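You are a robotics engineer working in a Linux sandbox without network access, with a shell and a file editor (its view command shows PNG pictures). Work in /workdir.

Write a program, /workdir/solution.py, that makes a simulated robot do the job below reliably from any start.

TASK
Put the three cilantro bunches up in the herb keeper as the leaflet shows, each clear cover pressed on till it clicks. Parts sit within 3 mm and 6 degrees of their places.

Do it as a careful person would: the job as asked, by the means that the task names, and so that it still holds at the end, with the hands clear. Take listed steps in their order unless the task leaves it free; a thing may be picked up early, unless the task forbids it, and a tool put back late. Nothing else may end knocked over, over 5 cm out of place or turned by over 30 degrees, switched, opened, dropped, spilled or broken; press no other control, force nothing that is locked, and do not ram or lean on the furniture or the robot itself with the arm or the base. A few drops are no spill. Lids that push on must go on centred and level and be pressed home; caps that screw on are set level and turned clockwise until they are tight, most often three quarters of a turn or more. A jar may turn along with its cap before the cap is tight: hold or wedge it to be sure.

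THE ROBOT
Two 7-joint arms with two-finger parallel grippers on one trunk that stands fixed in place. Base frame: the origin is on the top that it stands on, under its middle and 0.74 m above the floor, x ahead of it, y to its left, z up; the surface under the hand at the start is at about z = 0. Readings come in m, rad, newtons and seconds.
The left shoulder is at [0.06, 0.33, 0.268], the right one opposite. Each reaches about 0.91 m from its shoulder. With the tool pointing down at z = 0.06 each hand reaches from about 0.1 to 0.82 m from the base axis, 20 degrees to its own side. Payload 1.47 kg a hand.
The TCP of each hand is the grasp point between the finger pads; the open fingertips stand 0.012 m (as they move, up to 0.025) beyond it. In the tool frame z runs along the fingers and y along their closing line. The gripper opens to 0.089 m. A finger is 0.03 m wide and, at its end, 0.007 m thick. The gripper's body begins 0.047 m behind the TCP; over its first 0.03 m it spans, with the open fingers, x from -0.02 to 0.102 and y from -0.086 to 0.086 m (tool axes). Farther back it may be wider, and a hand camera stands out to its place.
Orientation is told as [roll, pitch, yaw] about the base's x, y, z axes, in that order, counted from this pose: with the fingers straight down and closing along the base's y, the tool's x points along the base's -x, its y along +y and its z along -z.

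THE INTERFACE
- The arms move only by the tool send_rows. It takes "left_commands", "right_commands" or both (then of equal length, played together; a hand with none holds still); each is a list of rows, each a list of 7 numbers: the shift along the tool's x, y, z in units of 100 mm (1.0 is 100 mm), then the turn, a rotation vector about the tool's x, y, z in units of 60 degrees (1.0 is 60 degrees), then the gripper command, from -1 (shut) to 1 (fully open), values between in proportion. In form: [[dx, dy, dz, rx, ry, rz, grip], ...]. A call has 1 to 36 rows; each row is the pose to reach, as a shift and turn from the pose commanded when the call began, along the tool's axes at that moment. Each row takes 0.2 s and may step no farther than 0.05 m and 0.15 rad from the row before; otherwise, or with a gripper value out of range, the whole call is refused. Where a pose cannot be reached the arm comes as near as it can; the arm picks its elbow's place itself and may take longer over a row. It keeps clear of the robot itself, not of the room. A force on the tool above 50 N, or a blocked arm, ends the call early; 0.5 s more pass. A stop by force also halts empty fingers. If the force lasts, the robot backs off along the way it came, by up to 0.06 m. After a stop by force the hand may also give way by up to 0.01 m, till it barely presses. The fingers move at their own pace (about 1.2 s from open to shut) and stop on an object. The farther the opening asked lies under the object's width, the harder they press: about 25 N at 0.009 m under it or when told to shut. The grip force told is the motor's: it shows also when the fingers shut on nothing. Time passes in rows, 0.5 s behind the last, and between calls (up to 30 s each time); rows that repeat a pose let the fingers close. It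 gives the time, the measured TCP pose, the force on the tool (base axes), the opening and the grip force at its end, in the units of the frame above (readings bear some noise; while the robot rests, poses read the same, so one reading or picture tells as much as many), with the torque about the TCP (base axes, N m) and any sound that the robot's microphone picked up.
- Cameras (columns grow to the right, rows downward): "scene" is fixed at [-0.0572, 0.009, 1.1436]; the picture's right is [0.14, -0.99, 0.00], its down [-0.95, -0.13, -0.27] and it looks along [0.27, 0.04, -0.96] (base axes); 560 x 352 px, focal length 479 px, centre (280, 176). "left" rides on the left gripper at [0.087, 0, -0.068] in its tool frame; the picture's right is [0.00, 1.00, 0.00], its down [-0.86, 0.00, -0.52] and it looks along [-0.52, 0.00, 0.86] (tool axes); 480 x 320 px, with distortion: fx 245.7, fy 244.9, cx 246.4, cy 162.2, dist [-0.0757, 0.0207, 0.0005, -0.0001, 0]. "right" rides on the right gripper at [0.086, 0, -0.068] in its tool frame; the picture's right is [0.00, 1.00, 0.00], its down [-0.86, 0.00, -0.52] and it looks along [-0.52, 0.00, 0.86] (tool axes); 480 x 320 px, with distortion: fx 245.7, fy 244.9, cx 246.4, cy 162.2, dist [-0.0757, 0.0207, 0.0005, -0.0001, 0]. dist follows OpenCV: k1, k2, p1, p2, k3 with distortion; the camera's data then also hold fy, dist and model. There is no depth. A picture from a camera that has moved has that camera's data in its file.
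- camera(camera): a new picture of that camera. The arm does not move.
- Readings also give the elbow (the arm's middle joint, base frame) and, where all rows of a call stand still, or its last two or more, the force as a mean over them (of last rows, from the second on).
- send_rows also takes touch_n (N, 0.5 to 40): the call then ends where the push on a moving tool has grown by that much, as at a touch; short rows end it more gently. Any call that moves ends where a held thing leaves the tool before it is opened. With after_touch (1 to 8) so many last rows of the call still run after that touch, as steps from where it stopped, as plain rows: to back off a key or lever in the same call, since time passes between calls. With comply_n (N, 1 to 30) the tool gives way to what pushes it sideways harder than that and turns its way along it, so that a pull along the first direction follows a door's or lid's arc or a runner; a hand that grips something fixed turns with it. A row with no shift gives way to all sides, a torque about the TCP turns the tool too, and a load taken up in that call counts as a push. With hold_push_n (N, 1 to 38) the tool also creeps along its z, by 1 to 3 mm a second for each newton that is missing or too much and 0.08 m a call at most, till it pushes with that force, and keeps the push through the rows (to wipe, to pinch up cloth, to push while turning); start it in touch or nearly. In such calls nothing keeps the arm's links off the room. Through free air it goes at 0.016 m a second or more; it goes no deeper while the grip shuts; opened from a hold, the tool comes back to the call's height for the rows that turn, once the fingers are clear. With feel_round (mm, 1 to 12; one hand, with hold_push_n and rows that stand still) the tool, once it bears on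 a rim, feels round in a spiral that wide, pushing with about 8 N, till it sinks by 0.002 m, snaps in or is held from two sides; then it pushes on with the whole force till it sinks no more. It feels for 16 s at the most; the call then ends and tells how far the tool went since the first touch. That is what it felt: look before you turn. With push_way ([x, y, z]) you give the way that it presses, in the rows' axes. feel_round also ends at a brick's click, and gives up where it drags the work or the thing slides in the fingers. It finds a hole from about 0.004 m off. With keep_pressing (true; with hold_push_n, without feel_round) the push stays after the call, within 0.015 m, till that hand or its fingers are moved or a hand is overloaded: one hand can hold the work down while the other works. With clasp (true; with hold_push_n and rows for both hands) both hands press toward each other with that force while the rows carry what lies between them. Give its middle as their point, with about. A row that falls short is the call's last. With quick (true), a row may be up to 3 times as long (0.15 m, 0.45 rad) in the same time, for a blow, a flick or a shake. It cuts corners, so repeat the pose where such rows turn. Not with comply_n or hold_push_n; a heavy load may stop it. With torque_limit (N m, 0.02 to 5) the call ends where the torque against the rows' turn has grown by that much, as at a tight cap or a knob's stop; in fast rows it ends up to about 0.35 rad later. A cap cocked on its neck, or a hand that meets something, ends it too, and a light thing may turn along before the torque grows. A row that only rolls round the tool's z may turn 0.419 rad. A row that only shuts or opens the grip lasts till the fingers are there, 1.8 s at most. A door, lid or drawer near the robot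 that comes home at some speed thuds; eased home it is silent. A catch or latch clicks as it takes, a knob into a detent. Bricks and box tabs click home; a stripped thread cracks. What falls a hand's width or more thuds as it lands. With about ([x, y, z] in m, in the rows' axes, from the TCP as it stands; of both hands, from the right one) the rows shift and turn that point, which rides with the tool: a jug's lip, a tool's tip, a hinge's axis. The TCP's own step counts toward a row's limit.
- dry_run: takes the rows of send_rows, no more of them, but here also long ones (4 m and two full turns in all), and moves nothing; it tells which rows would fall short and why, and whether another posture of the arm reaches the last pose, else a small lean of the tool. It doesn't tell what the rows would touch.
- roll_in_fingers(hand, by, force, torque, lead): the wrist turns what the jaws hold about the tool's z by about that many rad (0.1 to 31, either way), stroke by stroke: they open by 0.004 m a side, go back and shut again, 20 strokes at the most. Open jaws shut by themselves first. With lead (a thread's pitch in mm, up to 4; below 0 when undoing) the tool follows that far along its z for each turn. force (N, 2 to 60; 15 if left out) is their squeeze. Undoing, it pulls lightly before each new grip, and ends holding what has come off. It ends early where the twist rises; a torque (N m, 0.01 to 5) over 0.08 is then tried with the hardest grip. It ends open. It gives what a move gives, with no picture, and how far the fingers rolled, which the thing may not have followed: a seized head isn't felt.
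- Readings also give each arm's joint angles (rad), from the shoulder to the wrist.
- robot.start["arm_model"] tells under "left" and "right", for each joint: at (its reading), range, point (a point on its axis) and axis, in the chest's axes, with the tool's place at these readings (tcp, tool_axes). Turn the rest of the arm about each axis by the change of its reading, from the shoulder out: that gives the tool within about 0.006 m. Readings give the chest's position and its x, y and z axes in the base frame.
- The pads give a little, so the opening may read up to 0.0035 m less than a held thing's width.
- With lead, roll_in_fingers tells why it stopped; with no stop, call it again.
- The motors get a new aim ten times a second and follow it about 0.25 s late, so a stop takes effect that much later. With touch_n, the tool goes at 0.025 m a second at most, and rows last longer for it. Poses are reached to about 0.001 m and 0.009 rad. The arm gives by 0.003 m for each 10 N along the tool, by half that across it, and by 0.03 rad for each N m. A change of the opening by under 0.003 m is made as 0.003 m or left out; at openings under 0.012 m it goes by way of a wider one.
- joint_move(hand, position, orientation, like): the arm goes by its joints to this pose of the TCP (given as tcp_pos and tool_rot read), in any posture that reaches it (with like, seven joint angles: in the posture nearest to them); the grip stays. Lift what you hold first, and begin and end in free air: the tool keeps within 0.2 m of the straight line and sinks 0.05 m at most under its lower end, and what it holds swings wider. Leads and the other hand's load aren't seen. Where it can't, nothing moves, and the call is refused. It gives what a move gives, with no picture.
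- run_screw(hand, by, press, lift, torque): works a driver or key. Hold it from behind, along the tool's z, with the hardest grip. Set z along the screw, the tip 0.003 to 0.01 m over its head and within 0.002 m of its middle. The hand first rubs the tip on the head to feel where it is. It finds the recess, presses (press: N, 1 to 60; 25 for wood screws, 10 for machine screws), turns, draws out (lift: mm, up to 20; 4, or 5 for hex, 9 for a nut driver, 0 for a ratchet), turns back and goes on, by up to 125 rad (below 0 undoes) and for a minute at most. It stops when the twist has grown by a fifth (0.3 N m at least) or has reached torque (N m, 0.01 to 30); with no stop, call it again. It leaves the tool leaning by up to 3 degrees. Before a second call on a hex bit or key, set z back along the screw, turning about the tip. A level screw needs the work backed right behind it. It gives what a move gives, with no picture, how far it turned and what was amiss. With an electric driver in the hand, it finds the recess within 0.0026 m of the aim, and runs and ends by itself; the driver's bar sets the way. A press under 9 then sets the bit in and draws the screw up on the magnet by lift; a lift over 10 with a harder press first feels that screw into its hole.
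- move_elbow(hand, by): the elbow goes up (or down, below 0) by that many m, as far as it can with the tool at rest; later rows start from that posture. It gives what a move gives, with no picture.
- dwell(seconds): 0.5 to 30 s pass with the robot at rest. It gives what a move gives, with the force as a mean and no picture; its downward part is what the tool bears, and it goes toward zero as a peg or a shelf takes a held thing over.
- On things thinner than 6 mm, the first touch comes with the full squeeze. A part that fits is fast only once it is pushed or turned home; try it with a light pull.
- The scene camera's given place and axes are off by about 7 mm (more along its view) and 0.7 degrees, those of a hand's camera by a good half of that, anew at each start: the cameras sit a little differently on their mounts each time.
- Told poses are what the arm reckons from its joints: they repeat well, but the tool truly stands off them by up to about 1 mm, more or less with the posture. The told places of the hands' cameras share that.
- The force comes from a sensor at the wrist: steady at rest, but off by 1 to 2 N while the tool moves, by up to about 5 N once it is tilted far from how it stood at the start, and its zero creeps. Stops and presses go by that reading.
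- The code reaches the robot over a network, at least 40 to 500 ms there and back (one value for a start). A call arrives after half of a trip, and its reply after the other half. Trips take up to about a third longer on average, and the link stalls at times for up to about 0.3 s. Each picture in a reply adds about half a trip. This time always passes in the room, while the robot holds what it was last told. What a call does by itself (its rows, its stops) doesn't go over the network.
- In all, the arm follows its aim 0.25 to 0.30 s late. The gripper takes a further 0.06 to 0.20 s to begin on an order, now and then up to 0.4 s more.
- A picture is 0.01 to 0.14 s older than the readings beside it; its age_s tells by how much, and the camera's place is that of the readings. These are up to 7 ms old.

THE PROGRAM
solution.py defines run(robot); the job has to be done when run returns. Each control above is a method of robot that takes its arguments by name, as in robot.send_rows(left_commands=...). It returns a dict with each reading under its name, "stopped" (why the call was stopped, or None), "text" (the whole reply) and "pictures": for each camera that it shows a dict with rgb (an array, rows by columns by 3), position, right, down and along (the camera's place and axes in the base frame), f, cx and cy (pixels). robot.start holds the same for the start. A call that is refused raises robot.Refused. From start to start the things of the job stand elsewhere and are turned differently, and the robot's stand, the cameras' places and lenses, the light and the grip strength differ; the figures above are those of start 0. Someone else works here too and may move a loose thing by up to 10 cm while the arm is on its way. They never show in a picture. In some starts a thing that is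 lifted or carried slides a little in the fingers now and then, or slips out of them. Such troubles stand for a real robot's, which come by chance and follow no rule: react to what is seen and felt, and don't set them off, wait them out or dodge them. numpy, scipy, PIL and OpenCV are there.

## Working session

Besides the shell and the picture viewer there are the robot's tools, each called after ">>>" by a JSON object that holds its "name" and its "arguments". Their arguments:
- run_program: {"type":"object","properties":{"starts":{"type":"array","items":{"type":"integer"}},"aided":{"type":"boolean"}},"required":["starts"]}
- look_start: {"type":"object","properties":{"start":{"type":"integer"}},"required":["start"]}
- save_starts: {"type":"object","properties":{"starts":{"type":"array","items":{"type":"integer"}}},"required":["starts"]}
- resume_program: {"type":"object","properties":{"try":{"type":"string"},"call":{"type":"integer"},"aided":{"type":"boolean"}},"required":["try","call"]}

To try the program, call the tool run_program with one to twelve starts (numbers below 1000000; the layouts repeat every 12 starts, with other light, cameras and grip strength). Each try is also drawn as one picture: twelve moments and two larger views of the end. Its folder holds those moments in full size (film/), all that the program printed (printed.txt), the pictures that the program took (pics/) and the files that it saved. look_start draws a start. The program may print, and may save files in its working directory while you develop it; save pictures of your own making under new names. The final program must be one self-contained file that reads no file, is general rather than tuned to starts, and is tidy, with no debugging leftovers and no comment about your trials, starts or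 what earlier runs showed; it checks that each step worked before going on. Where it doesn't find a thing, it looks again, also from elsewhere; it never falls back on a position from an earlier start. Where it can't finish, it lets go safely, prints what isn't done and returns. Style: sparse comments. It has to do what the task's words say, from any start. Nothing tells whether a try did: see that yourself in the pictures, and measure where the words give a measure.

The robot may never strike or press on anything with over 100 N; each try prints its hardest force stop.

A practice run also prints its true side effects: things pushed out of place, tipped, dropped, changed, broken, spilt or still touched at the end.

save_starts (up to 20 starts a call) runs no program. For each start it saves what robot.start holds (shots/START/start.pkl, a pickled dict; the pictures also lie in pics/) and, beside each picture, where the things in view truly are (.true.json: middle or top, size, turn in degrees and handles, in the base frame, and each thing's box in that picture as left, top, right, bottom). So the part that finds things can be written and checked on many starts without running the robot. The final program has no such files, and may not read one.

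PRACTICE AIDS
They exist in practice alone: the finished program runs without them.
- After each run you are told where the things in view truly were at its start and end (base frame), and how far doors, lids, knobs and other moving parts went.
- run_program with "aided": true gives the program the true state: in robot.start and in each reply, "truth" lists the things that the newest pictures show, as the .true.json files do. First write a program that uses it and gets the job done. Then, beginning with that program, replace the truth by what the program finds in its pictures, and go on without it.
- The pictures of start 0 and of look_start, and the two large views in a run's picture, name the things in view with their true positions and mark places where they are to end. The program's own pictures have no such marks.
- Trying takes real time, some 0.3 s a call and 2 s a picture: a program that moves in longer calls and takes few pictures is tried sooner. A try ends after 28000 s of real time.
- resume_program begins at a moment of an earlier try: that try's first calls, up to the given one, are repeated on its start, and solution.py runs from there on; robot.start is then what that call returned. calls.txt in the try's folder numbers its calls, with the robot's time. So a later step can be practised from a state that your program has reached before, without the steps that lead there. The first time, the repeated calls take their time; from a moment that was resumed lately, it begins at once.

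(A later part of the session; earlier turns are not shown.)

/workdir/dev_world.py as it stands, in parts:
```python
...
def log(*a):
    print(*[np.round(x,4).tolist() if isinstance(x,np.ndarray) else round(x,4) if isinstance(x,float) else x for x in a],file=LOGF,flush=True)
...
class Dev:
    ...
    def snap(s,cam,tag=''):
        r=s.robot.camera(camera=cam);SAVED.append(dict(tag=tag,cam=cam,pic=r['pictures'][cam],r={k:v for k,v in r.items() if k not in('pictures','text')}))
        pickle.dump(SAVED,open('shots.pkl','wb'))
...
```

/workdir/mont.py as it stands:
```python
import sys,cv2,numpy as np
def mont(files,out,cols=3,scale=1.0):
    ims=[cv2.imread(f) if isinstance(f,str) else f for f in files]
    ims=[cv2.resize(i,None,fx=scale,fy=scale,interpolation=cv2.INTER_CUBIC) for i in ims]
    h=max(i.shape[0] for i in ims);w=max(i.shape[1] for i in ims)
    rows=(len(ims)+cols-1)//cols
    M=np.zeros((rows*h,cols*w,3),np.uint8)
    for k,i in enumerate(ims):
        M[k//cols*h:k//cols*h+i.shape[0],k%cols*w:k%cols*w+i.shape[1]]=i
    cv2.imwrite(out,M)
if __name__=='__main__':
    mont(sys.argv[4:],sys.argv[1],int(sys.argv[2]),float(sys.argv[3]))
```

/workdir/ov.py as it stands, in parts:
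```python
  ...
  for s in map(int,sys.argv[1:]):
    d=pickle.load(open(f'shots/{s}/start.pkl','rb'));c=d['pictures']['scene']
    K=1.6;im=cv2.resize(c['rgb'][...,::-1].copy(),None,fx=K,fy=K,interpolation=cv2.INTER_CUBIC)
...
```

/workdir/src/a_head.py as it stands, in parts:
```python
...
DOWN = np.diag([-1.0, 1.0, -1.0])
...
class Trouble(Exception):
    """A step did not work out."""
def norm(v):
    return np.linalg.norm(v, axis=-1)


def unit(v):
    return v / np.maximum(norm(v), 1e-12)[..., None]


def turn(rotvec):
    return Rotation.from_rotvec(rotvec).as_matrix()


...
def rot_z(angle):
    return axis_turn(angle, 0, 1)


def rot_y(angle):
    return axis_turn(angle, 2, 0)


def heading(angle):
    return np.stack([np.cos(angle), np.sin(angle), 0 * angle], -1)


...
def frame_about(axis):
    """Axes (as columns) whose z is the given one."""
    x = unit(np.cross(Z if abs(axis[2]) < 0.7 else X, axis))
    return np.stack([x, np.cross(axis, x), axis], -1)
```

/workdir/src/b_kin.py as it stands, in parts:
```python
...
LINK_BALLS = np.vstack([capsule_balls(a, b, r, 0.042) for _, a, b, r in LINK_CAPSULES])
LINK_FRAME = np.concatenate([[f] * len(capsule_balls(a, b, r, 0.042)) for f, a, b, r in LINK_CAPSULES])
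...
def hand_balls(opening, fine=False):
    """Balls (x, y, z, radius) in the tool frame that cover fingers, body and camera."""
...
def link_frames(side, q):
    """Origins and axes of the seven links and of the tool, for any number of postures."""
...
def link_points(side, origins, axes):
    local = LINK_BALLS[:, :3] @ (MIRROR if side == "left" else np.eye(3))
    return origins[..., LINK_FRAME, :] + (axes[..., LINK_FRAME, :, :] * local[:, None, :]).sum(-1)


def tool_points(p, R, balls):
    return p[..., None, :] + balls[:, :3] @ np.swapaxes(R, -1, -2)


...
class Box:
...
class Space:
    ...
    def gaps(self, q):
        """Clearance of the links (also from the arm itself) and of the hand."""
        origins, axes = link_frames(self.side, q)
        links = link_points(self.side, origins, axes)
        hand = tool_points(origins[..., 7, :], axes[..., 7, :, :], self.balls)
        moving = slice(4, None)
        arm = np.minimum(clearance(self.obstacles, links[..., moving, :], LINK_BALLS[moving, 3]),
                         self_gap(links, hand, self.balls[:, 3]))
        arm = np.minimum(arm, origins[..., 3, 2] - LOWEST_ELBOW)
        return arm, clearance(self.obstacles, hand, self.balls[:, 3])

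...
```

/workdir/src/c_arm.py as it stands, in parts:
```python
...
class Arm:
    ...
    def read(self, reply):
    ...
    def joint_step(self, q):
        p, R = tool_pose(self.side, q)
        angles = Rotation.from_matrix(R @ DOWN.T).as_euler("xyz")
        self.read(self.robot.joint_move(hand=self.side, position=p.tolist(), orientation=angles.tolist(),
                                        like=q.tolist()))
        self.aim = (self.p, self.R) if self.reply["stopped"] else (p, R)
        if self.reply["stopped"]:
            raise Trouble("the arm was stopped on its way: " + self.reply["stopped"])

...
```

```bash
cd /workdir; ls runs; for D in $(ls -d runs/* | tail -6); do echo $D; ls -l --time-style=full-iso $D/log.txt; grep -v "^[a-z]* route" $D/log.txt | cut -c1-200; awk '/route/ && $(NF-1)>0.2' $D/log.txt; done
```

```text
002_start1
003_start0
004_start3
005_start0
006_start3
007_start0
007_start1
007_start2
007_start5
007_start7
007_start8
runs/007_start0
-rw-r--r-- 1 agent agent 2964 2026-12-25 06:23:50.009119768 +0000 runs/007_start0/log.txt
runs/007_start1
-rw-r--r-- 1 agent agent 2634 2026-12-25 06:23:35.473119768 +0000 runs/007_start1/log.txt
runs/007_start2
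-rw-r--r-- 1 agent agent 3037 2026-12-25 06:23:04.341119768 +0000 runs/007_start2/log.txt
refused 0 it found no way there; nothing moved [-1.845, 0.335, 2.231, 2.531, 2.34, -0.918, 0.641] [-2.7657, 0.5526, 2.6052, 2.8271, 2.6765, -0.8128, 1.2734]
refused 1 it found no way there; nothing moved [-2.22, 0.485, 2.358, 2.688, 2.457, -0.895, 1.023] [-2.7657, 0.5526, 2.6052, 2.8271, 2.6765, -0.8128, 1.2734]
refused 2 it found no way there; nothing moved [-2.443, 0.546, 2.454, 2.768, 2.534, -0.871, 1.196] [-2.7657, 0.5526, 2.6052, 2.8271, 2.6765, -0.8128, 1.2734]
refused 3 it found no way there; nothing moved [-2.517, 0.585, 2.478, 2.808, 2.553, -0.869, 1.318] [-2.7657, 0.5526, 2.6052, 2.8271, 2.6765, -0.8128, 1.2734]
refused 4 it found no way there; nothing moved [-2.517, 0.585, 2.478, 2.808, 2.553, -0.869, 1.318] [-2.6413, 0.5688, 2.5416, 2.8176, 2.6147, -0.8409, 1.2957]
runs/007_start5
-rw-r--r-- 1 agent agent 2657 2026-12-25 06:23:02.589119768 +0000 runs/007_start5/log.txt
runs/007_start7
-rw-r--r-- 1 agent agent 2952 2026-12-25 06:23:05.713119768 +0000 runs/007_start7/log.txt
refused 1 it found no way there; nothing moved [-2.243, 0.895, 2.269, 2.815, 1.002, 0.288, -2.276] [-2.2484, 0.4584, 2.5128, 2.7317, 2.8302, -0.8864, -2.6074]
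refused 2 it found no way there; nothing moved [-2.192, 0.726, 2.356, 2.794, 1.826, -0.349, -2.363] [-2.2484, 0.4584, 2.5128, 2.7317, 2.8302, -0.8864, -2.6074]
refused 3 it found no way there; nothing moved [-2.126, 0.661, 2.379, 2.787, 2.227, -0.674, -2.377] [-2.2484, 0.4584, 2.5128, 2.7317, 2.8302, -0.8864, -2.6074]
refused 4 it found no way there; nothing moved [-2.07, 0.634, 2.382, 2.782, 2.435, -0.831, -2.365] [-2.2484, 0.4584, 2.5128, 2.7317, 2.8302, -0.8864, -2.6074]
runs/007_start8
-rw-r--r-- 1 agent agent 3656 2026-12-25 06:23:23.333119768 +0000 runs/007_start8/log.txt
refused 0 it found no way there; nothing moved [-2.028, -0.89, 1.524, 2.25, -2.114, -1.133, -0.527] [-1.7555, -0.8189, 1.3528, 2.3072, -2.6158, -1.318, -0.5526]
refused 1 it found no way there; nothing moved [-1.883, -0.869, 1.426, 2.288, -2.354, -1.229, -0.55] [-1.7555, -0.8189, 1.3528, 2.3072, -2.6158, -1.318, -0.5526]
refused 2 it found no way there; nothing moved [-1.817, -0.845, 1.384, 2.304, -2.482, -1.271, -0.559] [-1.7555, -0.8189, 1.3528, 2.3072, -2.6158, -1.318, -0.5526]
refused 3 it found no way there; nothing moved [-1.78, -0.824, 1.363, 2.313, -2.55, -1.288, -0.553] [-1.7555, -0.8189, 1.3528, 2.3072, -2.6158, -1.318, -0.5526]
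refused 4 it found no way there; nothing moved [-1.761, -0.801, 1.365, 2.307, -2.599, -1.293, -0.527] [-1.7555, -0.8189, 1.3528, 2.3072, -2.6158, -1.318, -0.5526]
no route left 0 [0.4521, 0.357, 0.1159]
```

```bash
cd /workdir
cat > t.py <<'E'
import sys,time,pickle
exec(open('src/a_head.py').read()+open('src/b_kin.py').read())
np.set_printoptions(precision=3,suppress=True,linewidth=170)
def info(side,q):
    q=np.array(q);O,A=link_frames(side,q);Lp=link_points(side,O,A);hb=hand_balls(.088);H=tool_points(O[7],A[7],hb)
    P=np.vstack([Lp,H]);r=np.r_[LINK_BALLS[:,3],hb[:,3]];F=np.r_[LINK_FRAME,[7]*(len(hb)-4),[8]*4]
    D=norm(P[:,None]-P)-r[:,None]-r
    out={(a,b):D[np.ix_(F==a,F==b)].min() for a in (0,1,2,3,4) for b in (3,4,5,7,8) if b>a+1}
    return O[3],O[7],{k:round(float(v),3) for k,v in out.items() if v<.06}
for q in ([-2.517, 0.585, 2.478, 2.808, 2.553, -0.869, 1.318],[-2.6413, 0.5688, 2.5416, 2.8176, 2.6147, -0.8409, 1.2957],[-2.7657, 0.5526, 2.6052, 2.8271, 2.6765, -0.8128, 1.2734],[-2.07, 0.634, 2.382, 2.782, 2.435, -0.831, -2.365],[-2.2484, 0.4584, 2.5128, 2.7317, 2.8302, -0.8864, -2.6074],[-1.761, -0.801, 1.365, 2.307, -2.599, -1.293, -0.527],[-1.7555, -0.8189, 1.3528, 2.3072, -2.6158, -1.318, -0.5526]):
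    print(info('left',q))
print()
import glob,re
for f in glob.glob('runs/00[57]*/log.txt'):
    for l in open(f):
        m=re.match(r'(left|right) route \d+ (\[.*\])',l)
        if m:
            q=eval(m[2]);i=info(m[1],q)
            if i[2] and min(i[2].values())<.04:print(m[1],np.array(q),i[2])
E
python3 t.py; tail -n 8 runs/007_start8/log.txt | cut -c1-150 | head -3;  tail -n 5 runs/007_start7/log.txt | cut -c1-150 | head -1
```

```text
(array([-0.024,  0.431,  0.535]), array([0.215, 0.41 , 0.122]), {(0, 5): 0.013, (0, 7): 0.017, (0, 8): 0.021, (1, 3): 0.049, (1, 5): 0.037, (1, 7): 0.053, (3, 5): -0.002})
(array([-0.032,  0.414,  0.538]), array([0.208, 0.41 , 0.12 ]), {(0, 5): 0.013, (0, 7): 0.017, (0, 8): 0.018, (1, 3): 0.049, (1, 5): 0.038, (1, 7): 0.055, (3, 5): 0.0})
(array([-0.037,  0.397,  0.541]), array([0.201, 0.409, 0.118]), {(0, 5): 0.014, (0, 7): 0.018, (0, 8): 0.017, (1, 3): 0.049, (1, 5): 0.04, (1, 7): 0.058, (3, 5): 0.002})
(array([0.023, 0.473, 0.527]), array([0.268, 0.348, 0.123]), {(0, 5): 0.027, (0, 7): 0.034, (1, 3): 0.051, (1, 5): 0.045, (3, 5): 0.001})
(array([0.027, 0.421, 0.55 ]), array([0.211, 0.321, 0.129]), {(0, 5): 0.026, (0, 7): 0.025, (1, 3): 0.053, (1, 5): 0.051, (1, 7): 0.058, (3, 5): -0.002})
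(array([0.149, 0.14 , 0.48 ]), array([0.291, 0.341, 0.177]), {(0, 8): 0.028, (1, 8): 0.029, (3, 5): -0.015})
(array([0.148, 0.137, 0.476]), array([0.285, 0.342, 0.182]), {(0, 8): 0.023, (1, 8): 0.023, (3, 5): -0.015})

right [ 0.546  0.295  0.428  1.925  2.773 -0.993 -0.658] {(3, 5): -0.008}
right [-0.468  0.806  1.712  2.215  2.108 -1.134 -2.719] {(3, 5): -0.013}
right [-0.304  0.25   0.304  1.754  2.841 -1.309 -0.41 ] {(3, 5): -0.015}
right [-0.757  0.087  0.728  2.054  2.861 -1.325 -0.433] {(3, 5): -0.015}
right [-0.239  0.321  0.796  2.234  2.684 -1.087 -0.176] {(3, 5): -0.011}
right [-1.681  0.466  1.929  2.515  2.648 -0.843 -0.948] {(3, 5): 0.0}
right [-1.344  0.108  1.918  2.457  2.396 -0.675 -1.475] {(3, 5): 0.011}
right [-0.995  0.497  1.286  2.1    2.63  -0.937 -1.   ] {(3, 5): -0.005}
right [-0.574  0.426  1.419  2.337  2.025 -0.777 -1.52 ] {(3, 5): 0.004}
right [-0.445  0.78   1.166  1.772  2.429 -1.11  -1.15 ] {(3, 5): -0.012}
right [-0.656  0.457  0.717  1.97   2.313 -1.011 -1.031] {(3, 5): -0.009}
right [-0.675  0.438  0.461  1.801  2.819 -0.949  1.506] {(3, 5): -0.006}
right [ 0.548  0.293  0.426  1.927  2.772 -0.991 -0.656] {(3, 5): -0.008}
right [-0.476  0.805  1.719  2.22   2.11  -1.131 -2.721] {(3, 5): -0.013}
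right [-0.305  0.255  0.304  1.749  2.841 -1.312 -0.41 ] {(3, 5): -0.015}
right [-0.764  0.082  0.731  2.058  2.861 -1.319 -0.433] {(3, 5): -0.015}
right [-0.182  0.298  0.761  2.246  2.719 -1.079 -0.176] {(3, 5): -0.011}
right [ 1.054 -0.367 -0.752  2.623  2.798 -0.745  0.051] {(0, 8): 0.059, (1, 3): 0.057, (3, 5): 0.006}
right [ 0.745  0.45  -0.059  1.815  2.665 -0.796 -1.602] {(3, 5): 0.003}
right [-0.026  0.728  0.6    1.44   2.789 -1.098 -1.48 ] {(3, 5): -0.012}
right [ 0.103  0.374  0.241  1.976  2.601 -1.005 -0.897] {(3, 5): -0.008}
right [-0.873  0.433  0.908  1.96   2.815 -0.932 -1.386] {(3, 5): -0.005}
left [-1.365 -0.679  1.178  2.634 -2.766 -0.737 -2.093] {(0, 5): 0.044, (0, 7): 0.051, (1, 3): 0.056, (1, 5): 0.056, (3, 5): 0.007}
left [-1.981 -1.091  1.143  2.716 -2.147 -1.227 -0.01 ] {(0, 5): 0.05, (0, 7): 0.052, (1, 3): 0.045, (1, 5): 0.052, (3, 5): -0.014}
left [-2.028 -0.89   1.524  2.25  -2.114 -1.133 -0.527] {(3, 5): -0.013}
right [-1.881 -0.812  1.339  2.004 -2.611 -1.388 -1.251] {(3, 5): -0.014}
right [-1.843 -0.764  1.248  2.222 -2.716 -1.454 -1.143] {(0, 8): 0.038, (1, 8): 0.034, (3, 5): -0.012, (4, 7): 0.057}
right [-1.559 -0.902  1.573  2.342 -2.454 -1.302 -1.03 ] {(0, 8): 0.043, (1, 8): 0.051, (3, 5): -0.015}
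right [-0.691 -0.485  0.644  2.744 -2.651 -0.827 -1.485] {(0, 5): 0.03, (0, 7): 0.034, (0, 8): 0.054, (1, 3): 0.052, (1, 5): 0.052, (3, 5): 0.001}
right [-1.318 -0.733  1.775  2.037 -2.608 -0.799 -2.377] {(3, 5): 0.003}
right [-1.885 -0.726  1.958  1.878 -2.316 -1.136 -2.356] {(3, 5): -0.013}
right [-1.824 -0.993  1.642  1.969 -2.456 -1.119 -1.997] {(3, 5): -0.012}
right [-2.098 -0.74   1.637  2.154 -2.218 -1.141 -1.983] {(3, 5): -0.013}
right [-2.    -0.88   1.621  2.079 -2.496 -0.962 -2.225] {(3, 5): -0.006}
right [-2.206 -0.705  1.592  2.192 -2.285 -1.037 -0.555] {(3, 5): -0.01}
left [-0.01   0.639  1.26   1.894  2.515 -0.977  1.74 ] {(3, 5): -0.007}
left [ 0.351  0.838  1.147  1.574  2.358 -1.396  0.058] {(3, 5): -0.014}
left [ 0.202  0.586  0.908  1.686  2.84  -1.058  2.477] {(3, 5): -0.01}
left [-0.449  0.667  1.515  1.918  2.77  -1.459  1.248] {(3, 5): -0.012, (4, 7): 0.056}
left [-0.588  0.635  1.457  1.775  2.697 -1.403  1.237] {(3, 5): -0.014, (4, 7): 0.06}
left [-1.157  0.581  1.534  1.902  2.705 -1.433  0.525] {(3, 5): -0.013, (4, 7): 0.058}
left [-1.702  0.737  1.857  2.225  2.838 -1.386  0.902] {(0, 8): 0.032, (1, 8): 0.028, (3, 5): -0.014}
left [-1.478  0.787  1.674  2.595  2.295 -1.319  0.389] {(1, 3): 0.055, (1, 4): 0.059, (1, 8): 0.06, (3, 5): -0.015}
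right [-1.772 -0.84   1.351  1.986 -2.581 -1.438 -1.133] {(3, 5): -0.013, (4, 7): 0.058}
right [-1.508 -0.796  1.208  2.248 -2.728 -1.435 -1.11 ] {(0, 8): 0.032, (1, 8): 0.029, (3, 5): -0.013, (4, 7): 0.058}
right [-1.283 -0.822  1.702  2.208 -2.546 -1.241 -1.033] {(3, 5): -0.014}
right [-0.798 -0.674  0.99   2.709 -2.37  -0.955 -1.456] {(0, 5): 0.039, (0, 7): 0.043, (0, 8): 0.038, (1, 3): 0.053, (1, 5): 0.051, (3, 5): -0.006}
right [-1.288 -0.798  1.813  1.944 -2.597 -0.867 -2.279] {(3, 5): -0.001}
right [-1.801 -0.756  1.957  1.845 -2.292 -1.155 -2.264] {(3, 5): -0.013}
right [-1.358 -0.876  1.676  2.03  -2.55  -1.009 -2.023] {(3, 5): -0.008}
right [-1.721 -0.623  1.724  2.138 -2.328 -1.065 -2.   ] {(3, 5): -0.011}
right [-1.709 -0.764  1.571  2.236 -2.646 -0.913 -2.   ] {(3, 5): -0.004}
right [-1.756 -0.237  1.442  2.353 -2.77  -0.782 -0.572] {(3, 5): 0.004}
left [-0.281  0.649  1.461  2.061  2.47  -0.974  1.747] {(3, 5): -0.007}
left [ 0.065  0.955  1.379  1.7    2.328 -1.454  0.288] {(3, 5): -0.012, (4, 7): 0.057}
left [-0.072  0.541  1.107  1.861  2.8   -1.028  2.463] {(3, 5): -0.009}
left [ 0.093  1.028  1.072  1.414  2.646 -1.401  1.143] {(3, 5): -0.014}
left [-0.415  0.415  1.279  1.97   2.882 -1.457  0.766] {(3, 5): -0.012, (4, 7): 0.056}
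left [-0.475  0.456  1.154  1.766  2.798 -1.435  0.789] {(3, 5): -0.013, (4, 7): 0.058}
left [-1.148  0.365  1.215  1.862  2.873 -1.382  0.157] {(3, 5): -0.014}
left [-1.628  0.473  1.74   2.171  2.805 -1.435  0.312] {(0, 8): 0.044, (1, 8): 0.023, (3, 5): -0.013, (4, 7): 0.058}
left [-0.74   0.552  1.621  2.447  2.847 -0.991  1.148] {(0, 8): 0.037, (3, 5): -0.008}
left [-1.262  0.44   2.655  2.733  2.766 -0.826  1.691] {(0, 5): 0.04, (0, 7): 0.035, (1, 3): 0.053, (3, 5): 0.001}
left [-1.48   0.663  1.62   2.367  2.745 -0.796  1.979] {(3, 5): 0.003}
left [-1.005  0.295  1.583  2.372  2.632 -0.841  1.979] {(3, 5): 0.0}
left [-1.756  0.719  1.599  2.36   2.707 -0.911  1.73 ] {(3, 5): -0.004}
left [-1.602  0.463  1.948  2.546  2.473 -0.883  1.888] {(3, 5): -0.002}
left [-1.827  0.993  1.496  2.11   2.461 -1.192  1.595] {(3, 5): -0.014}
left [-1.885  0.695  1.817  2.52   2.227 -1.007  1.621] {(3, 5): -0.008}
right [ 1.121  0.787 -1.799  1.997 -2.62  -1.347 -1.37 ] {(3, 5): -0.014}
right [ 1.107  0.766 -1.869  2.183 -2.731 -1.419 -1.288] {(3, 5): -0.013, (4, 7): 0.059}
right [ 1.543  0.918 -1.62   2.395 -2.464 -1.274 -1.14 ] {(3, 5): -0.015}
right [ 1.929  0.733 -2.299  2.817 -2.412 -0.998 -2.012] {(0, 7): 0.056, (0, 8): 0.06, (1, 3): 0.049, (3, 5): -0.008}
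right [ 2.885  1.025 -2.014  2.709 -2.48  -0.958 -2.335] {(0, 7): 0.054, (1, 3): 0.054, (3, 5): -0.006}
right [ 2.433  0.607 -2.203  2.716 -2.459 -0.976 -2.405] {(0, 7): 0.056, (1, 3): 0.053, (3, 5): -0.007}
right [ 1.868  0.792 -1.564  2.199 -2.426 -0.785 -2.688] {(3, 5): 0.004}
right [ 1.23   0.78  -1.311  1.962 -2.243 -1.18  -2.56 ] {(3, 5): -0.014}
right [ 1.002  0.834 -1.621  2.227 -2.436 -0.843 -2.564] {(3, 5): 0.0}
left [-1.883  1.141  2.267  2.953 -0.897  1.271 -1.484] {(0, 5): 0.046, (1, 3): 0.022, (1, 4): 0.055}
right [ 0.536  0.293  0.438  1.927  2.772 -0.99  -0.654] {(3, 5): -0.008}
right [-0.475  0.801  1.717  2.22   2.11  -1.129 -2.721] {(3, 5): -0.013}
right [-0.281  0.255  0.276  1.747  2.848 -1.314 -0.421] {(3, 5): -0.015}
right [-0.726  0.089  0.695  2.051  2.861 -1.326 -0.433] {(3, 5): -0.015}
right [-0.316  0.4    0.956  2.215  2.621 -1.133 -0.058] {(3, 5): -0.013}
right [-1.58   0.492  1.92   2.513  2.613 -0.853 -0.834] {(3, 5): -0.001}
right [-0.784  0.539  1.482  2.321  1.941 -0.812 -1.642] {(3, 5): 0.002}
right [-0.545  0.869  1.192  1.681  2.358 -1.185 -1.255] {(3, 5): -0.014}
left [-2.025  1.096  2.178  2.902 -0.949  1.199 -2.211] {(0, 5): 0.054, (1, 3): 0.025}
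left [-2.339  1.236  2.121  2.875 -0.623  1.56  -2.082] {(0, 5): 0.059, (0, 7): 0.054, (0, 8): 0.021, (1, 3): 0.026, (1, 4): 0.056}
right [ 1.662  0.771 -1.173  1.663 -2.361 -1.323  0.307] {(3, 5): -0.015}
right [ 1.452  0.621 -0.81   1.641 -2.611 -1.176 -0.908] {(3, 5): -0.014}
right [ 1.623  0.922 -1.302  1.728 -2.114 -1.415  1.297] {(3, 5): -0.013, (4, 7): 0.059}
right [ 1.604  0.258 -1.25   2.018 -2.73  -1.384  0.452] {(3, 5): -0.014}
right [ 1.316  0.482 -1.241  1.782 -2.616 -1.44   0.195] {(3, 5): -0.013, (4, 7): 0.058}
right [ 0.97   0.358 -1.253  1.888 -2.805 -1.396 -0.412] {(3, 5): -0.014}
right [ 1.484  0.339 -1.758  2.189 -2.868 -1.401 -0.454] {(3, 5): -0.014}
left [-0.002  0.639  1.227  1.841  2.581 -1.162  1.417] {(3, 5): -0.013}
left [-0.094  0.939  1.494  1.892  2.257 -1.325  0.274] {(3, 5): -0.015}
left [ 0.145  0.51   0.813  1.808  2.916 -1.023  2.253] {(3, 5): -0.009}
left [-0.497  0.665  1.543  1.991  2.709 -1.538  1.028] {(3, 5): -0.01, (3, 7): 0.058, (4, 7): 0.05}
left [-0.593  0.66   1.45   1.791  2.609 -1.517  1.009] {(3, 5): -0.01, (4, 7): 0.052}
left [-1.262  0.712  1.611  1.895  2.58  -1.513  0.522] {(3, 5): -0.011, (4, 7): 0.052}
left [-1.674  0.609  1.738  2.157  2.796 -1.45   0.546] {(0, 8): 0.045, (1, 8): 0.025, (3, 5): -0.013, (4, 7): 0.057}
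left route 2 [-1.981, -1.091, 1.143, 2.716, -2.147, -1.227, -0.01] miss 0.0801 90.3
no route left 0 [0.4521, 0.357, 0.1159]
left route 2 [-2.028, -0.89, 1.524, 2.25, -2.114, -1.133, -0.527] miss 0.0281 94.1
left route 1 [-2.339, 1.236, 2.121, 2.875, -0.623, 1.56, -2.082] miss 0.0584 85.7
```

```bash
cd /workdir; sed -i 's/self_gap(links, hand, self.balls\[:, 3\]))/self_gap(links, hand, self.balls[:, 3]) - 0.028)/' src/b_kin.py; cat > t.py <<'E'
import pickle,numpy as np,cv2
from mont import mont
ims=[]
for s,ks in ((7,None),(8,None),(0,None)):
    S=pickle.load(open(f'runs/007_start{s}/shots.pkl','rb'))
    for i,x in enumerate(S):
        if x['tag'].startswith('close'):
            im=cv2.resize(x['pic']['rgb'][72:252,156:336,::-1],None,fx=1.5,fy=1.5,interpolation=cv2.INTER_CUBIC)
            cv2.putText(im,f'{s}:{i}',(2,14),0,.5,(0,255,255));ims.append(im)
mont(ims[:48],'v/a.png',8,1)
E
python3 t.py
```

```text
(no output)
```

View /workdir/v/a.png

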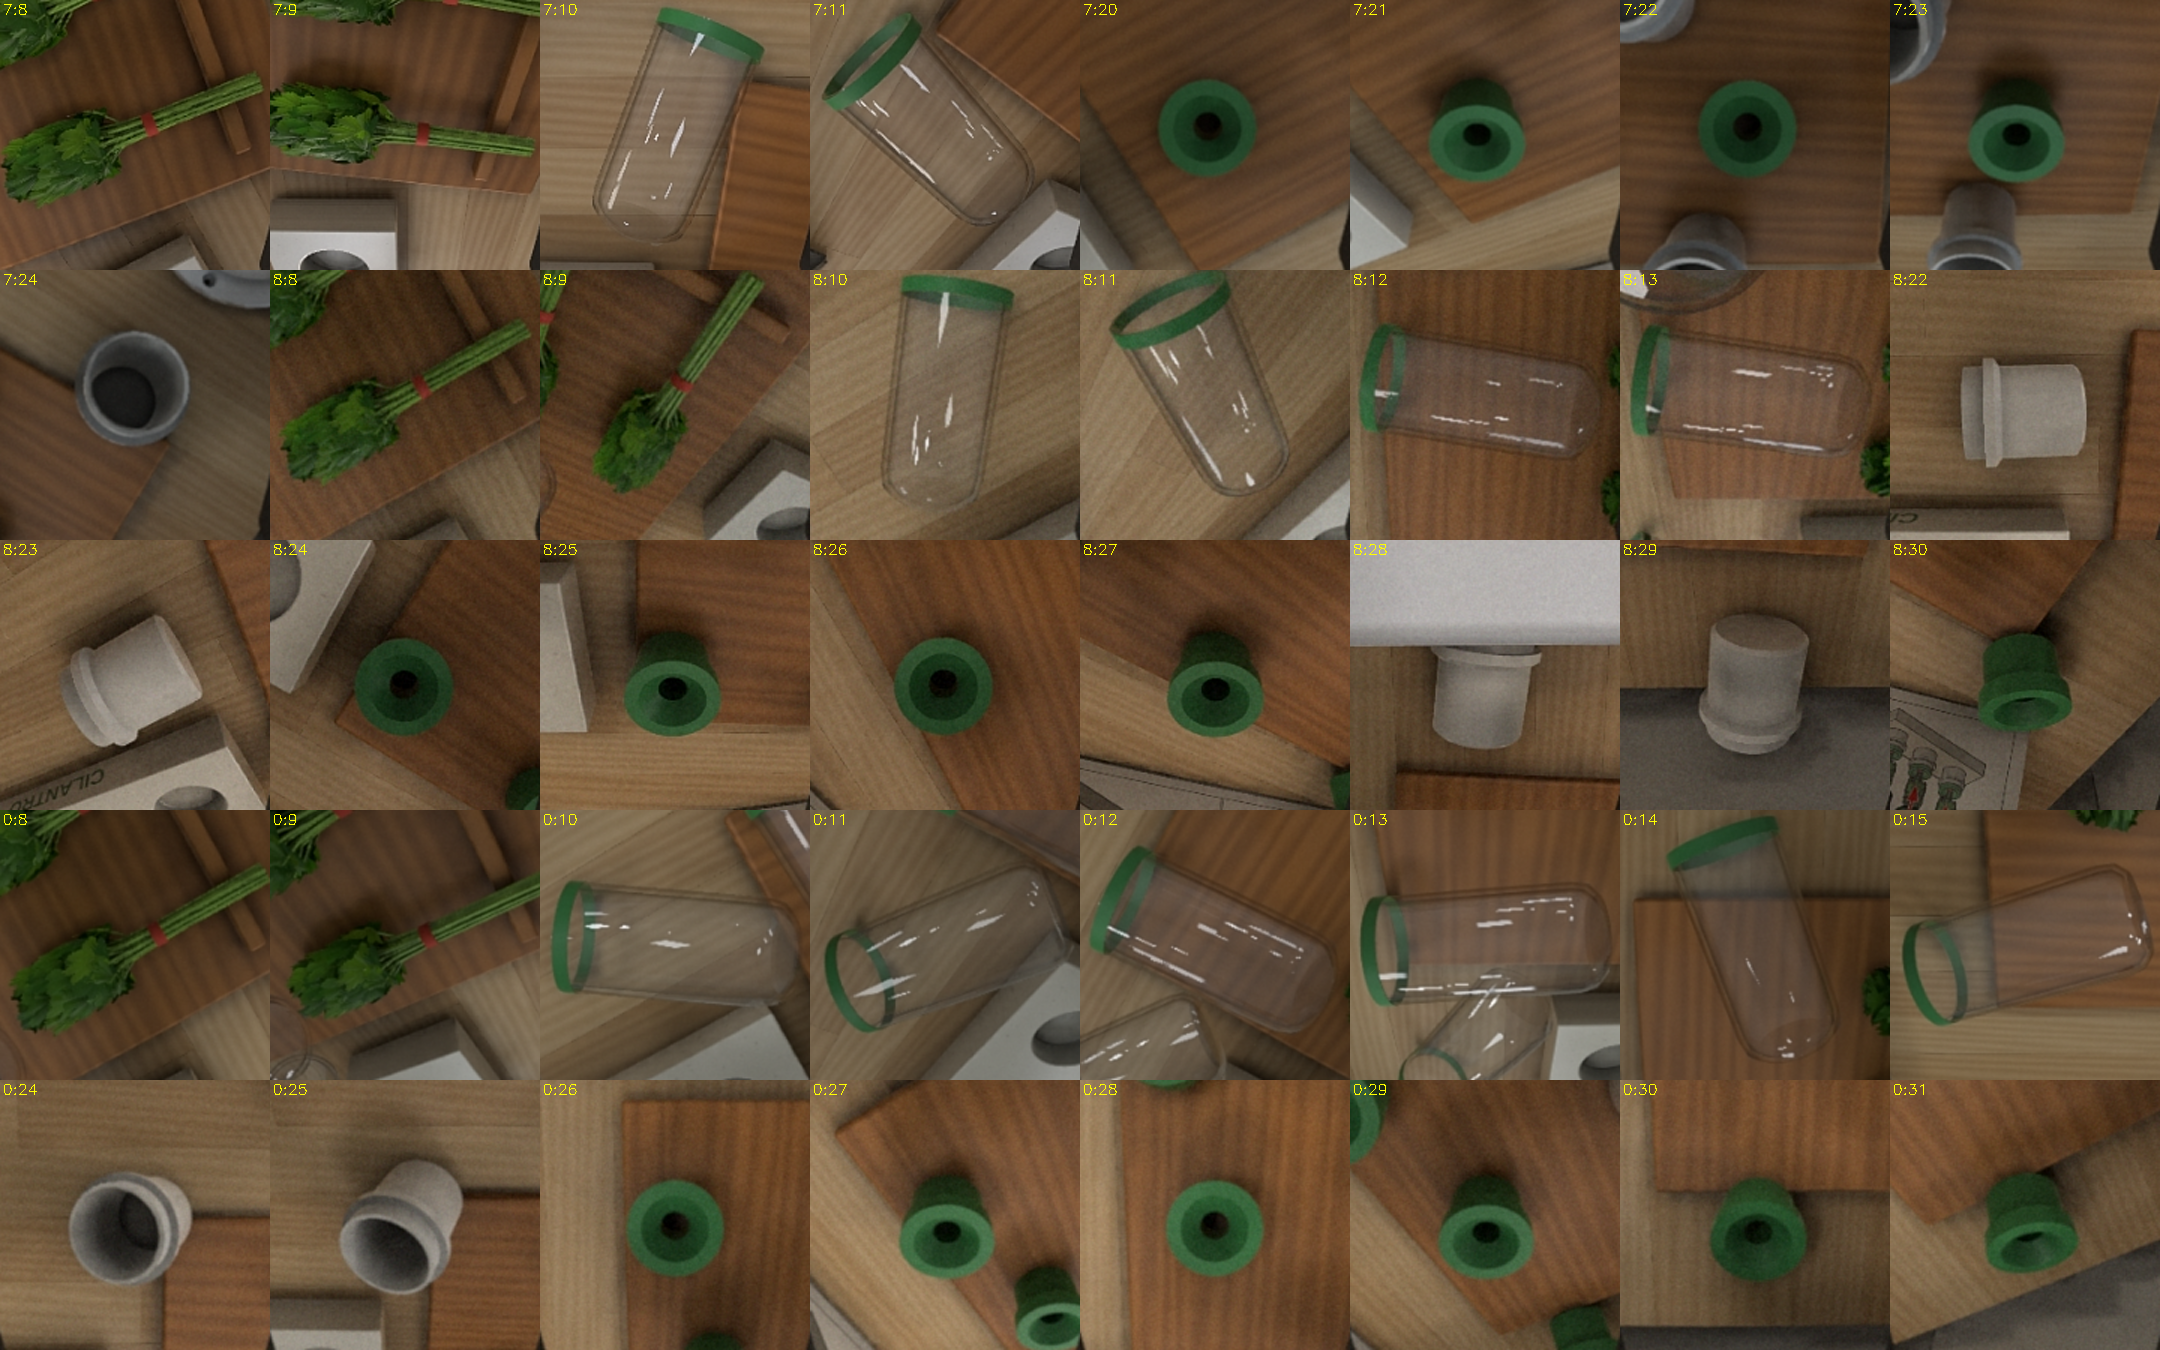

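```bash
cd /workdir
cat > src/d_view.py <<'E'
# ---------------------------------------------------------------- pictures

LENS_AT = np.array([0.087, 0.0, -0.068])
LENS_AXES = rot_y(-0.5436) @ rot_z(np.pi / 2)


def ramp(value, low, high):
    return np.clip((value - low) / (high - low), 0, 1).astype(np.float32)


def sample(image, uv):
    """Values of an image at any array of pixel places; 0 outside."""
    flat = uv.reshape(-1, 2).astype(np.float32)
    padded = np.zeros((len(flat) // 512 + 1, 512, 2), np.float32)
    padded.reshape(-1, 2)[:len(flat)] = flat
    values = cv2.remap(image, padded, None, cv2.INTER_LINEAR)
    return values.reshape((-1,) + image.shape[2:])[:len(flat)].reshape(uv.shape[:-1] + image.shape[2:])


class View:
    """A picture with its camera, and maps of the colours that tell the things apart."""

    def __init__(self, picture, lens_fix=np.zeros(6), white=np.ones(3)):
        self.told_eye = np.array(picture["position"], float)
        axes = np.stack([picture["right"], picture["down"], picture["along"]], -1)
        self.told_axes = Rotation.from_matrix(axes).as_matrix()
        self.focal = np.array([picture["f"], picture.get("fy") or picture["f"]])
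        self.centre = np.array([picture["cx"], picture["cy"]]) - 0.5
        self.dist = picture["dist"] if picture.get("dist") is not None else np.zeros(5)
        self.raw = picture["rgb"].astype(np.float32)
        self.open = np.zeros(self.raw.shape[:2], np.float32)
        self.open[2:-2, 2:-2] = 1
        self.set_lens(lens_fix)
        self.set_white(white)

    def set_lens(self, fix):
        self.eye = self.told_eye + self.told_axes @ fix[:3]
        self.axes = self.told_axes @ turn(fix[3:])

    def set_white(self, white):
        rgb = self.raw / np.float32(white)
        self.rgb = cv2.GaussianBlur(rgb * np.float32(90 / np.median(rgb[..., 1])), (0, 0), 0.6)
        r, g, b = cv2.split(np.log(cv2.GaussianBlur(rgb, (0, 0), 0.8) + 3))
        self.greenness, self.blueness = g - r, b - r
        self.green = ramp(g - r, 0.02, 0.22) * ramp(g - b, 0.05, 0.2)
        self.pale = ramp(b - r, -0.42, -0.22) * (1 - self.green)
        self.red = ramp(r - g, 0.65, 0.95)

    def project(self, points):
        local = (points - self.eye) @ self.axes
        depth = np.maximum(local[..., 2], 1e-3)
        x, y = np.clip(local[..., 0] / depth, -2, 2), np.clip(local[..., 1] / depth, -2, 2)
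        k1, k2, p1, p2, k3 = self.dist
        r2 = x * x + y * y
        gain = 1 + r2 * (k1 + r2 * (k2 + r2 * k3))
        bent = np.stack([x * gain + 2 * p1 * x * y + p2 * (r2 + 2 * x * x),
                         y * gain + p1 * (r2 + 2 * y * y) + 2 * p2 * x * y], -1)
        return bent * self.focal + self.centre

    def sees(self, points):
        return sample(self.open, self.project(points)) > 0.99

    def hide(self, centres, radii):
        """Marks the pixels that these balls cover as telling nothing."""
        depth = (centres - self.eye) @ self.axes[:, 2]
        rim = heading(np.linspace(0, 2 * np.pi, 12, endpoint=False))
        for centre, radius in zip(centres[depth > 1.5 * radii], radii[depth > 1.5 * radii]):
            disc = self.project(centre + radius * rim @ frame_about(unit(centre - self.eye)).T)
            cv2.fillConvexPoly(self.open, np.round(disc).astype(np.int32), 0)

    def normals(self, points, tangents):
        uv = self.project(points)
        run = self.project(points + 1e-4 * tangents) - uv
        return uv, unit(np.stack([run[..., 1], -run[..., 0]], -1))

    def find_edges(self, image, uv, normal, reach, signed):
        """Offset along the normal, and strength, of the best edge near each place."""
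        offsets = np.arange(-reach - 1.5, reach + 1.6, 0.5)
        line = uv[:, None] + offsets[:, None] * normal[:, None]
        aside = np.stack([-normal[:, 1], normal[:, 0]], -1)[:, None]
        strip = sum(sample(image, line + k * aside) for k in (-1, 0, 1)) / 3
        slope = (strip[:, :-3] - strip[:, 3:]) / 1.5
        slope = np.maximum(slope, 0) if signed else norm(slope) if slope.ndim == 3 else np.abs(slope)
        offsets = offsets[:-3] + 0.75
        peak = (slope[:, 1:-1] >= slope[:, :-2]) & (slope[:, 1:-1] >= slope[:, 2:])
        best = (slope[:, 1:-1] * peak * np.exp(-0.5 * (offsets[1:-1] / reach) ** 2)).argmax(1) + 1
        rows = np.arange(len(uv))
        before, top, after = (slope[rows, best + k] for k in (-1, 0, 1))
        nudge = np.clip((after - before) / np.maximum(2 * (2 * top - before - after), 1e-6), -1, 1)
        usable = peak[rows, best - 1] & (sample(self.open, line[:, [0, len(offsets) // 2, -1]]).min(1) > 0.99)
        return offsets[best] + 0.5 * nudge, top * usable


def fit_edges(model, x, spread, stages, prior=None):
    """Moves the parameters x till the model's edges lie on those of the pictures.

    model.edges(x, channel) lists (view, local points, local tangents); model.place(x, view, local) puts them in the
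    base frame. A stage is (channel, reach in pixels). Returns x and the share of the edges that were met."""
    x, prior, met = np.array(x, float), np.array(x if prior is None else prior, float), 0.0
    for channel, reach in stages:
        found, count = [], 0
        for view, points, tangents in model.edges(x, channel):
            world = model.place(x, view, points)
            uv, normal = view.normals(world, (model.place(x, view, points + 1e-3 * tangents) - world) * 1e3)
            shown = sample(view.open, uv) > 0.99
            count += shown.sum()
            if shown.any():
                offset, strength = view.find_edges(getattr(view, channel), uv[shown], normal[shown], reach,
                                                   signed=channel in ("green", "pale"))
                weight = np.minimum(strength / EDGE_STRENGTH[channel], 1) ** 2
                found.append((view, points[shown], normal[shown], uv[shown] + offset[:, None] * normal[shown], weight))
        if count < 12:
            return x, 0.0
        weight = np.concatenate([f[4] for f in found])

        def misses(x):
            return np.concatenate([((v.project(model.place(x, v, p)) - at) * n).sum(-1) for v, p, n, at, _ in found])

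        miss = misses(x)
        J = np.stack([(misses(x + 0.01 * step) - miss) * 100 for step in np.diag(spread)], -1)
        move, scale = np.zeros(len(x)), max(0.3 * reach, 0.45)
        for _ in range(5):
            w = weight / (1 + ((miss + J @ move) / scale) ** 2) / (2 * scale) ** 2
            move = np.linalg.solve(J.T * w @ J + np.eye(len(x)), -J.T @ (w * miss) - (x - prior) / spread)
        x = x + move * spread
        met = float((weight * np.exp(-0.5 * ((miss + J @ move) / 0.7) ** 2)).sum() / count)
    return x, met


EDGE_STRENGTH = {"rgb": 5.0, "green": 0.15, "pale": 0.12, "blueness": 0.025}


def circle(radius, height, count):
    around = heading(np.linspace(0, 2 * np.pi, count, endpoint=False))
    return around * radius + height * Z, np.cross(Z, around)


def polygon(corners, step):
    corners = np.array(corners, float)
    points, tangents = [], []
    for a, b in zip(corners, np.roll(corners, -1, 0)):
        share = np.linspace(0, 1, int(norm(b - a) / step) + 2)[1:-1, None]
        points.append(a + share * (b - a))
        tangents.append(unit(b - a) + 0 * share)
    return np.vstack(points), np.vstack(tangents)


E
cat > src/e_keeper.py <<'E'
# ---------------------------------------------------------------- the keeper base

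BASE_HALF = np.array([0.045, 0.13, 0.016])
BASE_TOP = 0.032
SOCKET_STEP = 0.08
SOCKET_RADIUS = 0.0245


class Keeper:
    """The base; its parameters are x, y, yaw and, for fitting a hand camera to it, that camera's six errors."""

    def __init__(self, pose):
        self.pose = np.array(pose, float)
        self.views = []

    @property
    def centre(self):
        return np.r_[self.pose[:2], 0.0]

    def socket(self, slot):
        return self.centre + rot_z(self.pose[2]) @ Y * SOCKET_STEP * (1 - slot)

    def box(self):
        return Box(self.centre + BASE_HALF[2] * Z, rot_z(self.pose[2]), BASE_HALF)

    def edges(self, x, channel):
        lines = [polygon([(i * BASE_HALF[0], j * BASE_HALF[1], BASE_TOP) for i, j in
                          ((1, 1), (-1, 1), (-1, -1), (1, -1))], 0.005)]
        for k in (-1, 0, 1):
            points, tangents = circle(SOCKET_RADIUS, BASE_TOP, 40)
            lines.append((points + k * SOCKET_STEP * Y, tangents))
        return [(view, *map(np.vstack, zip(*lines))) for view in self.views]

    @staticmethod
    def place(x, view, local):
        if len(x) > 3:
            view.set_lens(x[3:9])
        return local @ rot_z(x[2]).T + [x[0], x[1], 0]

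    def top_colour(self, view):
        spots = np.array([(i, j, BASE_TOP) for i in (-0.034, 0.034) for j in np.linspace(-0.11, 0.11, 12)])
        spots = self.place(self.pose, view, spots)
        return sample(view.raw, view.project(spots[view.sees(spots)]))

    def calibrate(self, views, lens_error):
        """Fits the base and the camera's mounting to views of the empty base; gives the mounting and white."""
        self.views = views
        spread = np.r_[0.02, 0.02, 0.1, np.repeat(lens_error, 3)]
        x, met = fit_edges(self, np.r_[self.pose, np.zeros(6)], spread,
                           [("rgb", reach) for reach in (7, 6, 5, 4, 3, 2, 1.5, 1.5)])
        if met < 0.4:
            raise Trouble("the keeper base was not seen clearly")
        self.pose = x[:3]
        for view in views:
            view.set_lens(x[3:])
        white = np.median(np.vstack([self.top_colour(view) for view in views]), 0)
        log("calibrate", x, met, white)
        return x[3:], white / white[1]


def plan_view(view, image, xs, ys, height):
    """An image as seen from straight above, on a level plane."""
    uv = view.project(np.stack([*np.meshgrid(xs, ys, indexing="ij"), np.full((len(xs), len(ys)), height)], -1))
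    return sample(image, uv), sample(view.open, uv)


def find_keeper(view):
    """The place of the base in one view, and how well it matched."""
    step = 0.003
    xs, ys = np.arange(0.0, 0.72, step), np.arange(-0.6, 0.6, step)
    plan = plan_view(view, np.ascontiguousarray(view.rgb[..., 2]), xs, ys, BASE_TOP)[0]
    ticks = np.arange(-50, 51) * step
    grid = np.stack([*np.meshgrid(ticks, ticks, indexing="ij"), np.zeros((101, 101))], -1)
    best = (0.0, None)
    for yaw in np.radians(np.arange(-90, 90, 3)):
        local = np.abs(grid @ rot_z(yaw))
        outside = (local[..., :2] - BASE_HALF[:2]).max(-1)
        hole = np.hypot(local[..., 0], np.minimum(local[..., 1], np.abs(local[..., 1] - SOCKET_STEP))) < SOCKET_RADIUS
        model = cv2.GaussianBlur(np.float32((outside < 0) - 0.5 * hole), (0, 0), 1)
        match = cv2.matchTemplate(plan, model, cv2.TM_CCOEFF_NORMED, mask=np.float32(outside < 0.018))
        match = np.where(np.abs(match) <= 1, match, 0)
        i, j = np.unravel_index(match.argmax(), match.shape)
        if match[i, j] > best[0]:
            best = (match[i, j], [xs[i + 50], ys[j + 50], yaw])
    return best[1], best[0]


E
cat > dev.py <<'E'
import sys,time,pickle,glob,json
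for f in sorted(glob.glob('src/*.py')): exec(compile(open(f).read(),f,'exec'))
np.set_printoptions(precision=4,suppress=True,linewidth=170)
from mont import mont
VERB=[True]
def log(*a):
    if VERB[0]: print(*[np.round(x,4).tolist() if isinstance(x,np.ndarray) else round(float(x),4) if isinstance(x,(float,np.floating)) else x for x in a])
def things(r):
    T=r['truth'];return T['things'] if isinstance(T,dict) else T
def mkview(x,fix=np.zeros(6),white=np.ones(3)):
    v=View(x['pic'],fix,white);c=x['cam']
    if c!='scene':
        p=np.array(x['r'][c+'_tcp_pos']);R=Rotation.from_euler('xyz',x['r'][c+'_tool_rot']).as_matrix()@DOWN
        b=hand_balls(x['r'][c+'_opening'],True)[:50];v.hide(tool_points(p,R,b),b[:,3]+.003);v.tool=(p,R)
    return v
def load(s,run='007'):
    S=pickle.load(open(f'runs/{run}_start{s}/shots.pkl','rb'));st=pickle.load(open(f'shots/{s}/start.pkl','rb'))
    pose,q=find_keeper(View(st['pictures']['scene']));K=Keeper(pose);cal={}
    for c in ('right','left'):
        cal[c]=K.calibrate([mkview(x) for x in S if x['cam']==c and x['tag']=='cal'],[.004,.008])
    for x in S:
        if x['cam']!='scene': x['view']=mkview(x,*cal[x['cam']])
    return S,K,cal
def draw(v,pts,centre=None,half=60,K=4,img=None):
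    im=np.clip((v.rgb if img is None else img)*1.3,0,255).astype(np.uint8)[...,::-1]
    if centre is None: o=np.zeros(2);im=cv2.resize(im,None,fx=K,fy=K,interpolation=cv2.INTER_CUBIC)
    else:
        o=np.round(v.project(centre))-half;im=cv2.resize(cv2.getRectSubPix(np.ascontiguousarray(im),(2*half+1,2*half+1),tuple(map(float,o+half))),None,fx=K,fy=K,interpolation=cv2.INTER_CUBIC)
    for u in (v.project(pts)-o+.5)*K-.5 if len(pts) else []:
        cv2.circle(im,tuple(np.round(np.clip(u,-1e4,1e4)).astype(int).tolist()),1,(255,0,255),-1)
    return im
E
cat > t.py <<'E'
exec(open('dev.py').read())
for s in range(12):
    st=pickle.load(open(f'shots/{s}/start.pkl','rb'));t=time.time();v=View(st['pictures']['scene']);print(s,*find_keeper(v),time.time()-t)
for s in (0,1,2,5,7,8):
    S,K,cal=load(s)
    if s==5:
        mont([draw(v,K.place(K.pose,v,p),K=2,img=v.rgb*(.5+.5*v.open[...,None])) for v,p,t in K.edges(0,0)][:2],'v/a.png',2)
E
python3 t.py
```

```text
0 [np.float64(0.303), np.float64(0.030000000000000582), np.float64(0.0)] 0.9170274 3.724402904510498
1 [np.float64(0.339), np.float64(-0.07199999999999951), np.float64(0.0)] 0.9128754 4.1103715896606445
2 [np.float64(0.312), np.float64(-0.014999999999999458), np.float64(0.0)] 0.9025636 4.2800374031066895
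3 [np.float64(0.34800000000000003), np.float64(-0.08099999999999952), np.float64(0.0)] 0.9153695 4.154428005218506
4 [np.float64(0.354), np.float64(-0.05099999999999949), np.float64(0.0)] 0.9237245 4.080911159515381
5 [np.float64(0.306), np.float64(-0.0659999999999995), np.float64(0.0)] 0.89212364 3.995335102081299
6 [np.float64(0.354), np.float64(-0.0659999999999995), np.float64(0.0)] 0.9333902 3.819204092025757
7 [np.float64(0.34500000000000003), np.float64(-0.0659999999999995), np.float64(0.0)] 0.91839874 3.4341065883636475
8 [np.float64(0.354), np.float64(-0.07499999999999951), np.float64(0.0)] 0.9091834 3.737865924835205
9 [np.float64(0.333), np.float64(-0.0659999999999995), np.float64(0.0)] 0.8907913 4.075495719909668
10 [np.float64(0.34500000000000003), np.float64(-0.0689999999999995), np.float64(0.0)] 0.9019723 3.5145134925842285
11 [np.float64(0.363), np.float64(-0.07199999999999951), np.float64(0.0)] 0.868173 3.731231927871704Traceback (most recent call last):
  File "/workdir/t.py", line 5, in <module>
    S,K,cal=load(s)
            ~~~~^^^
  File "<string>", line 20, in load
  File "<string>", line 13, in mkview
KeyError: 'right_tcp_pos'
```

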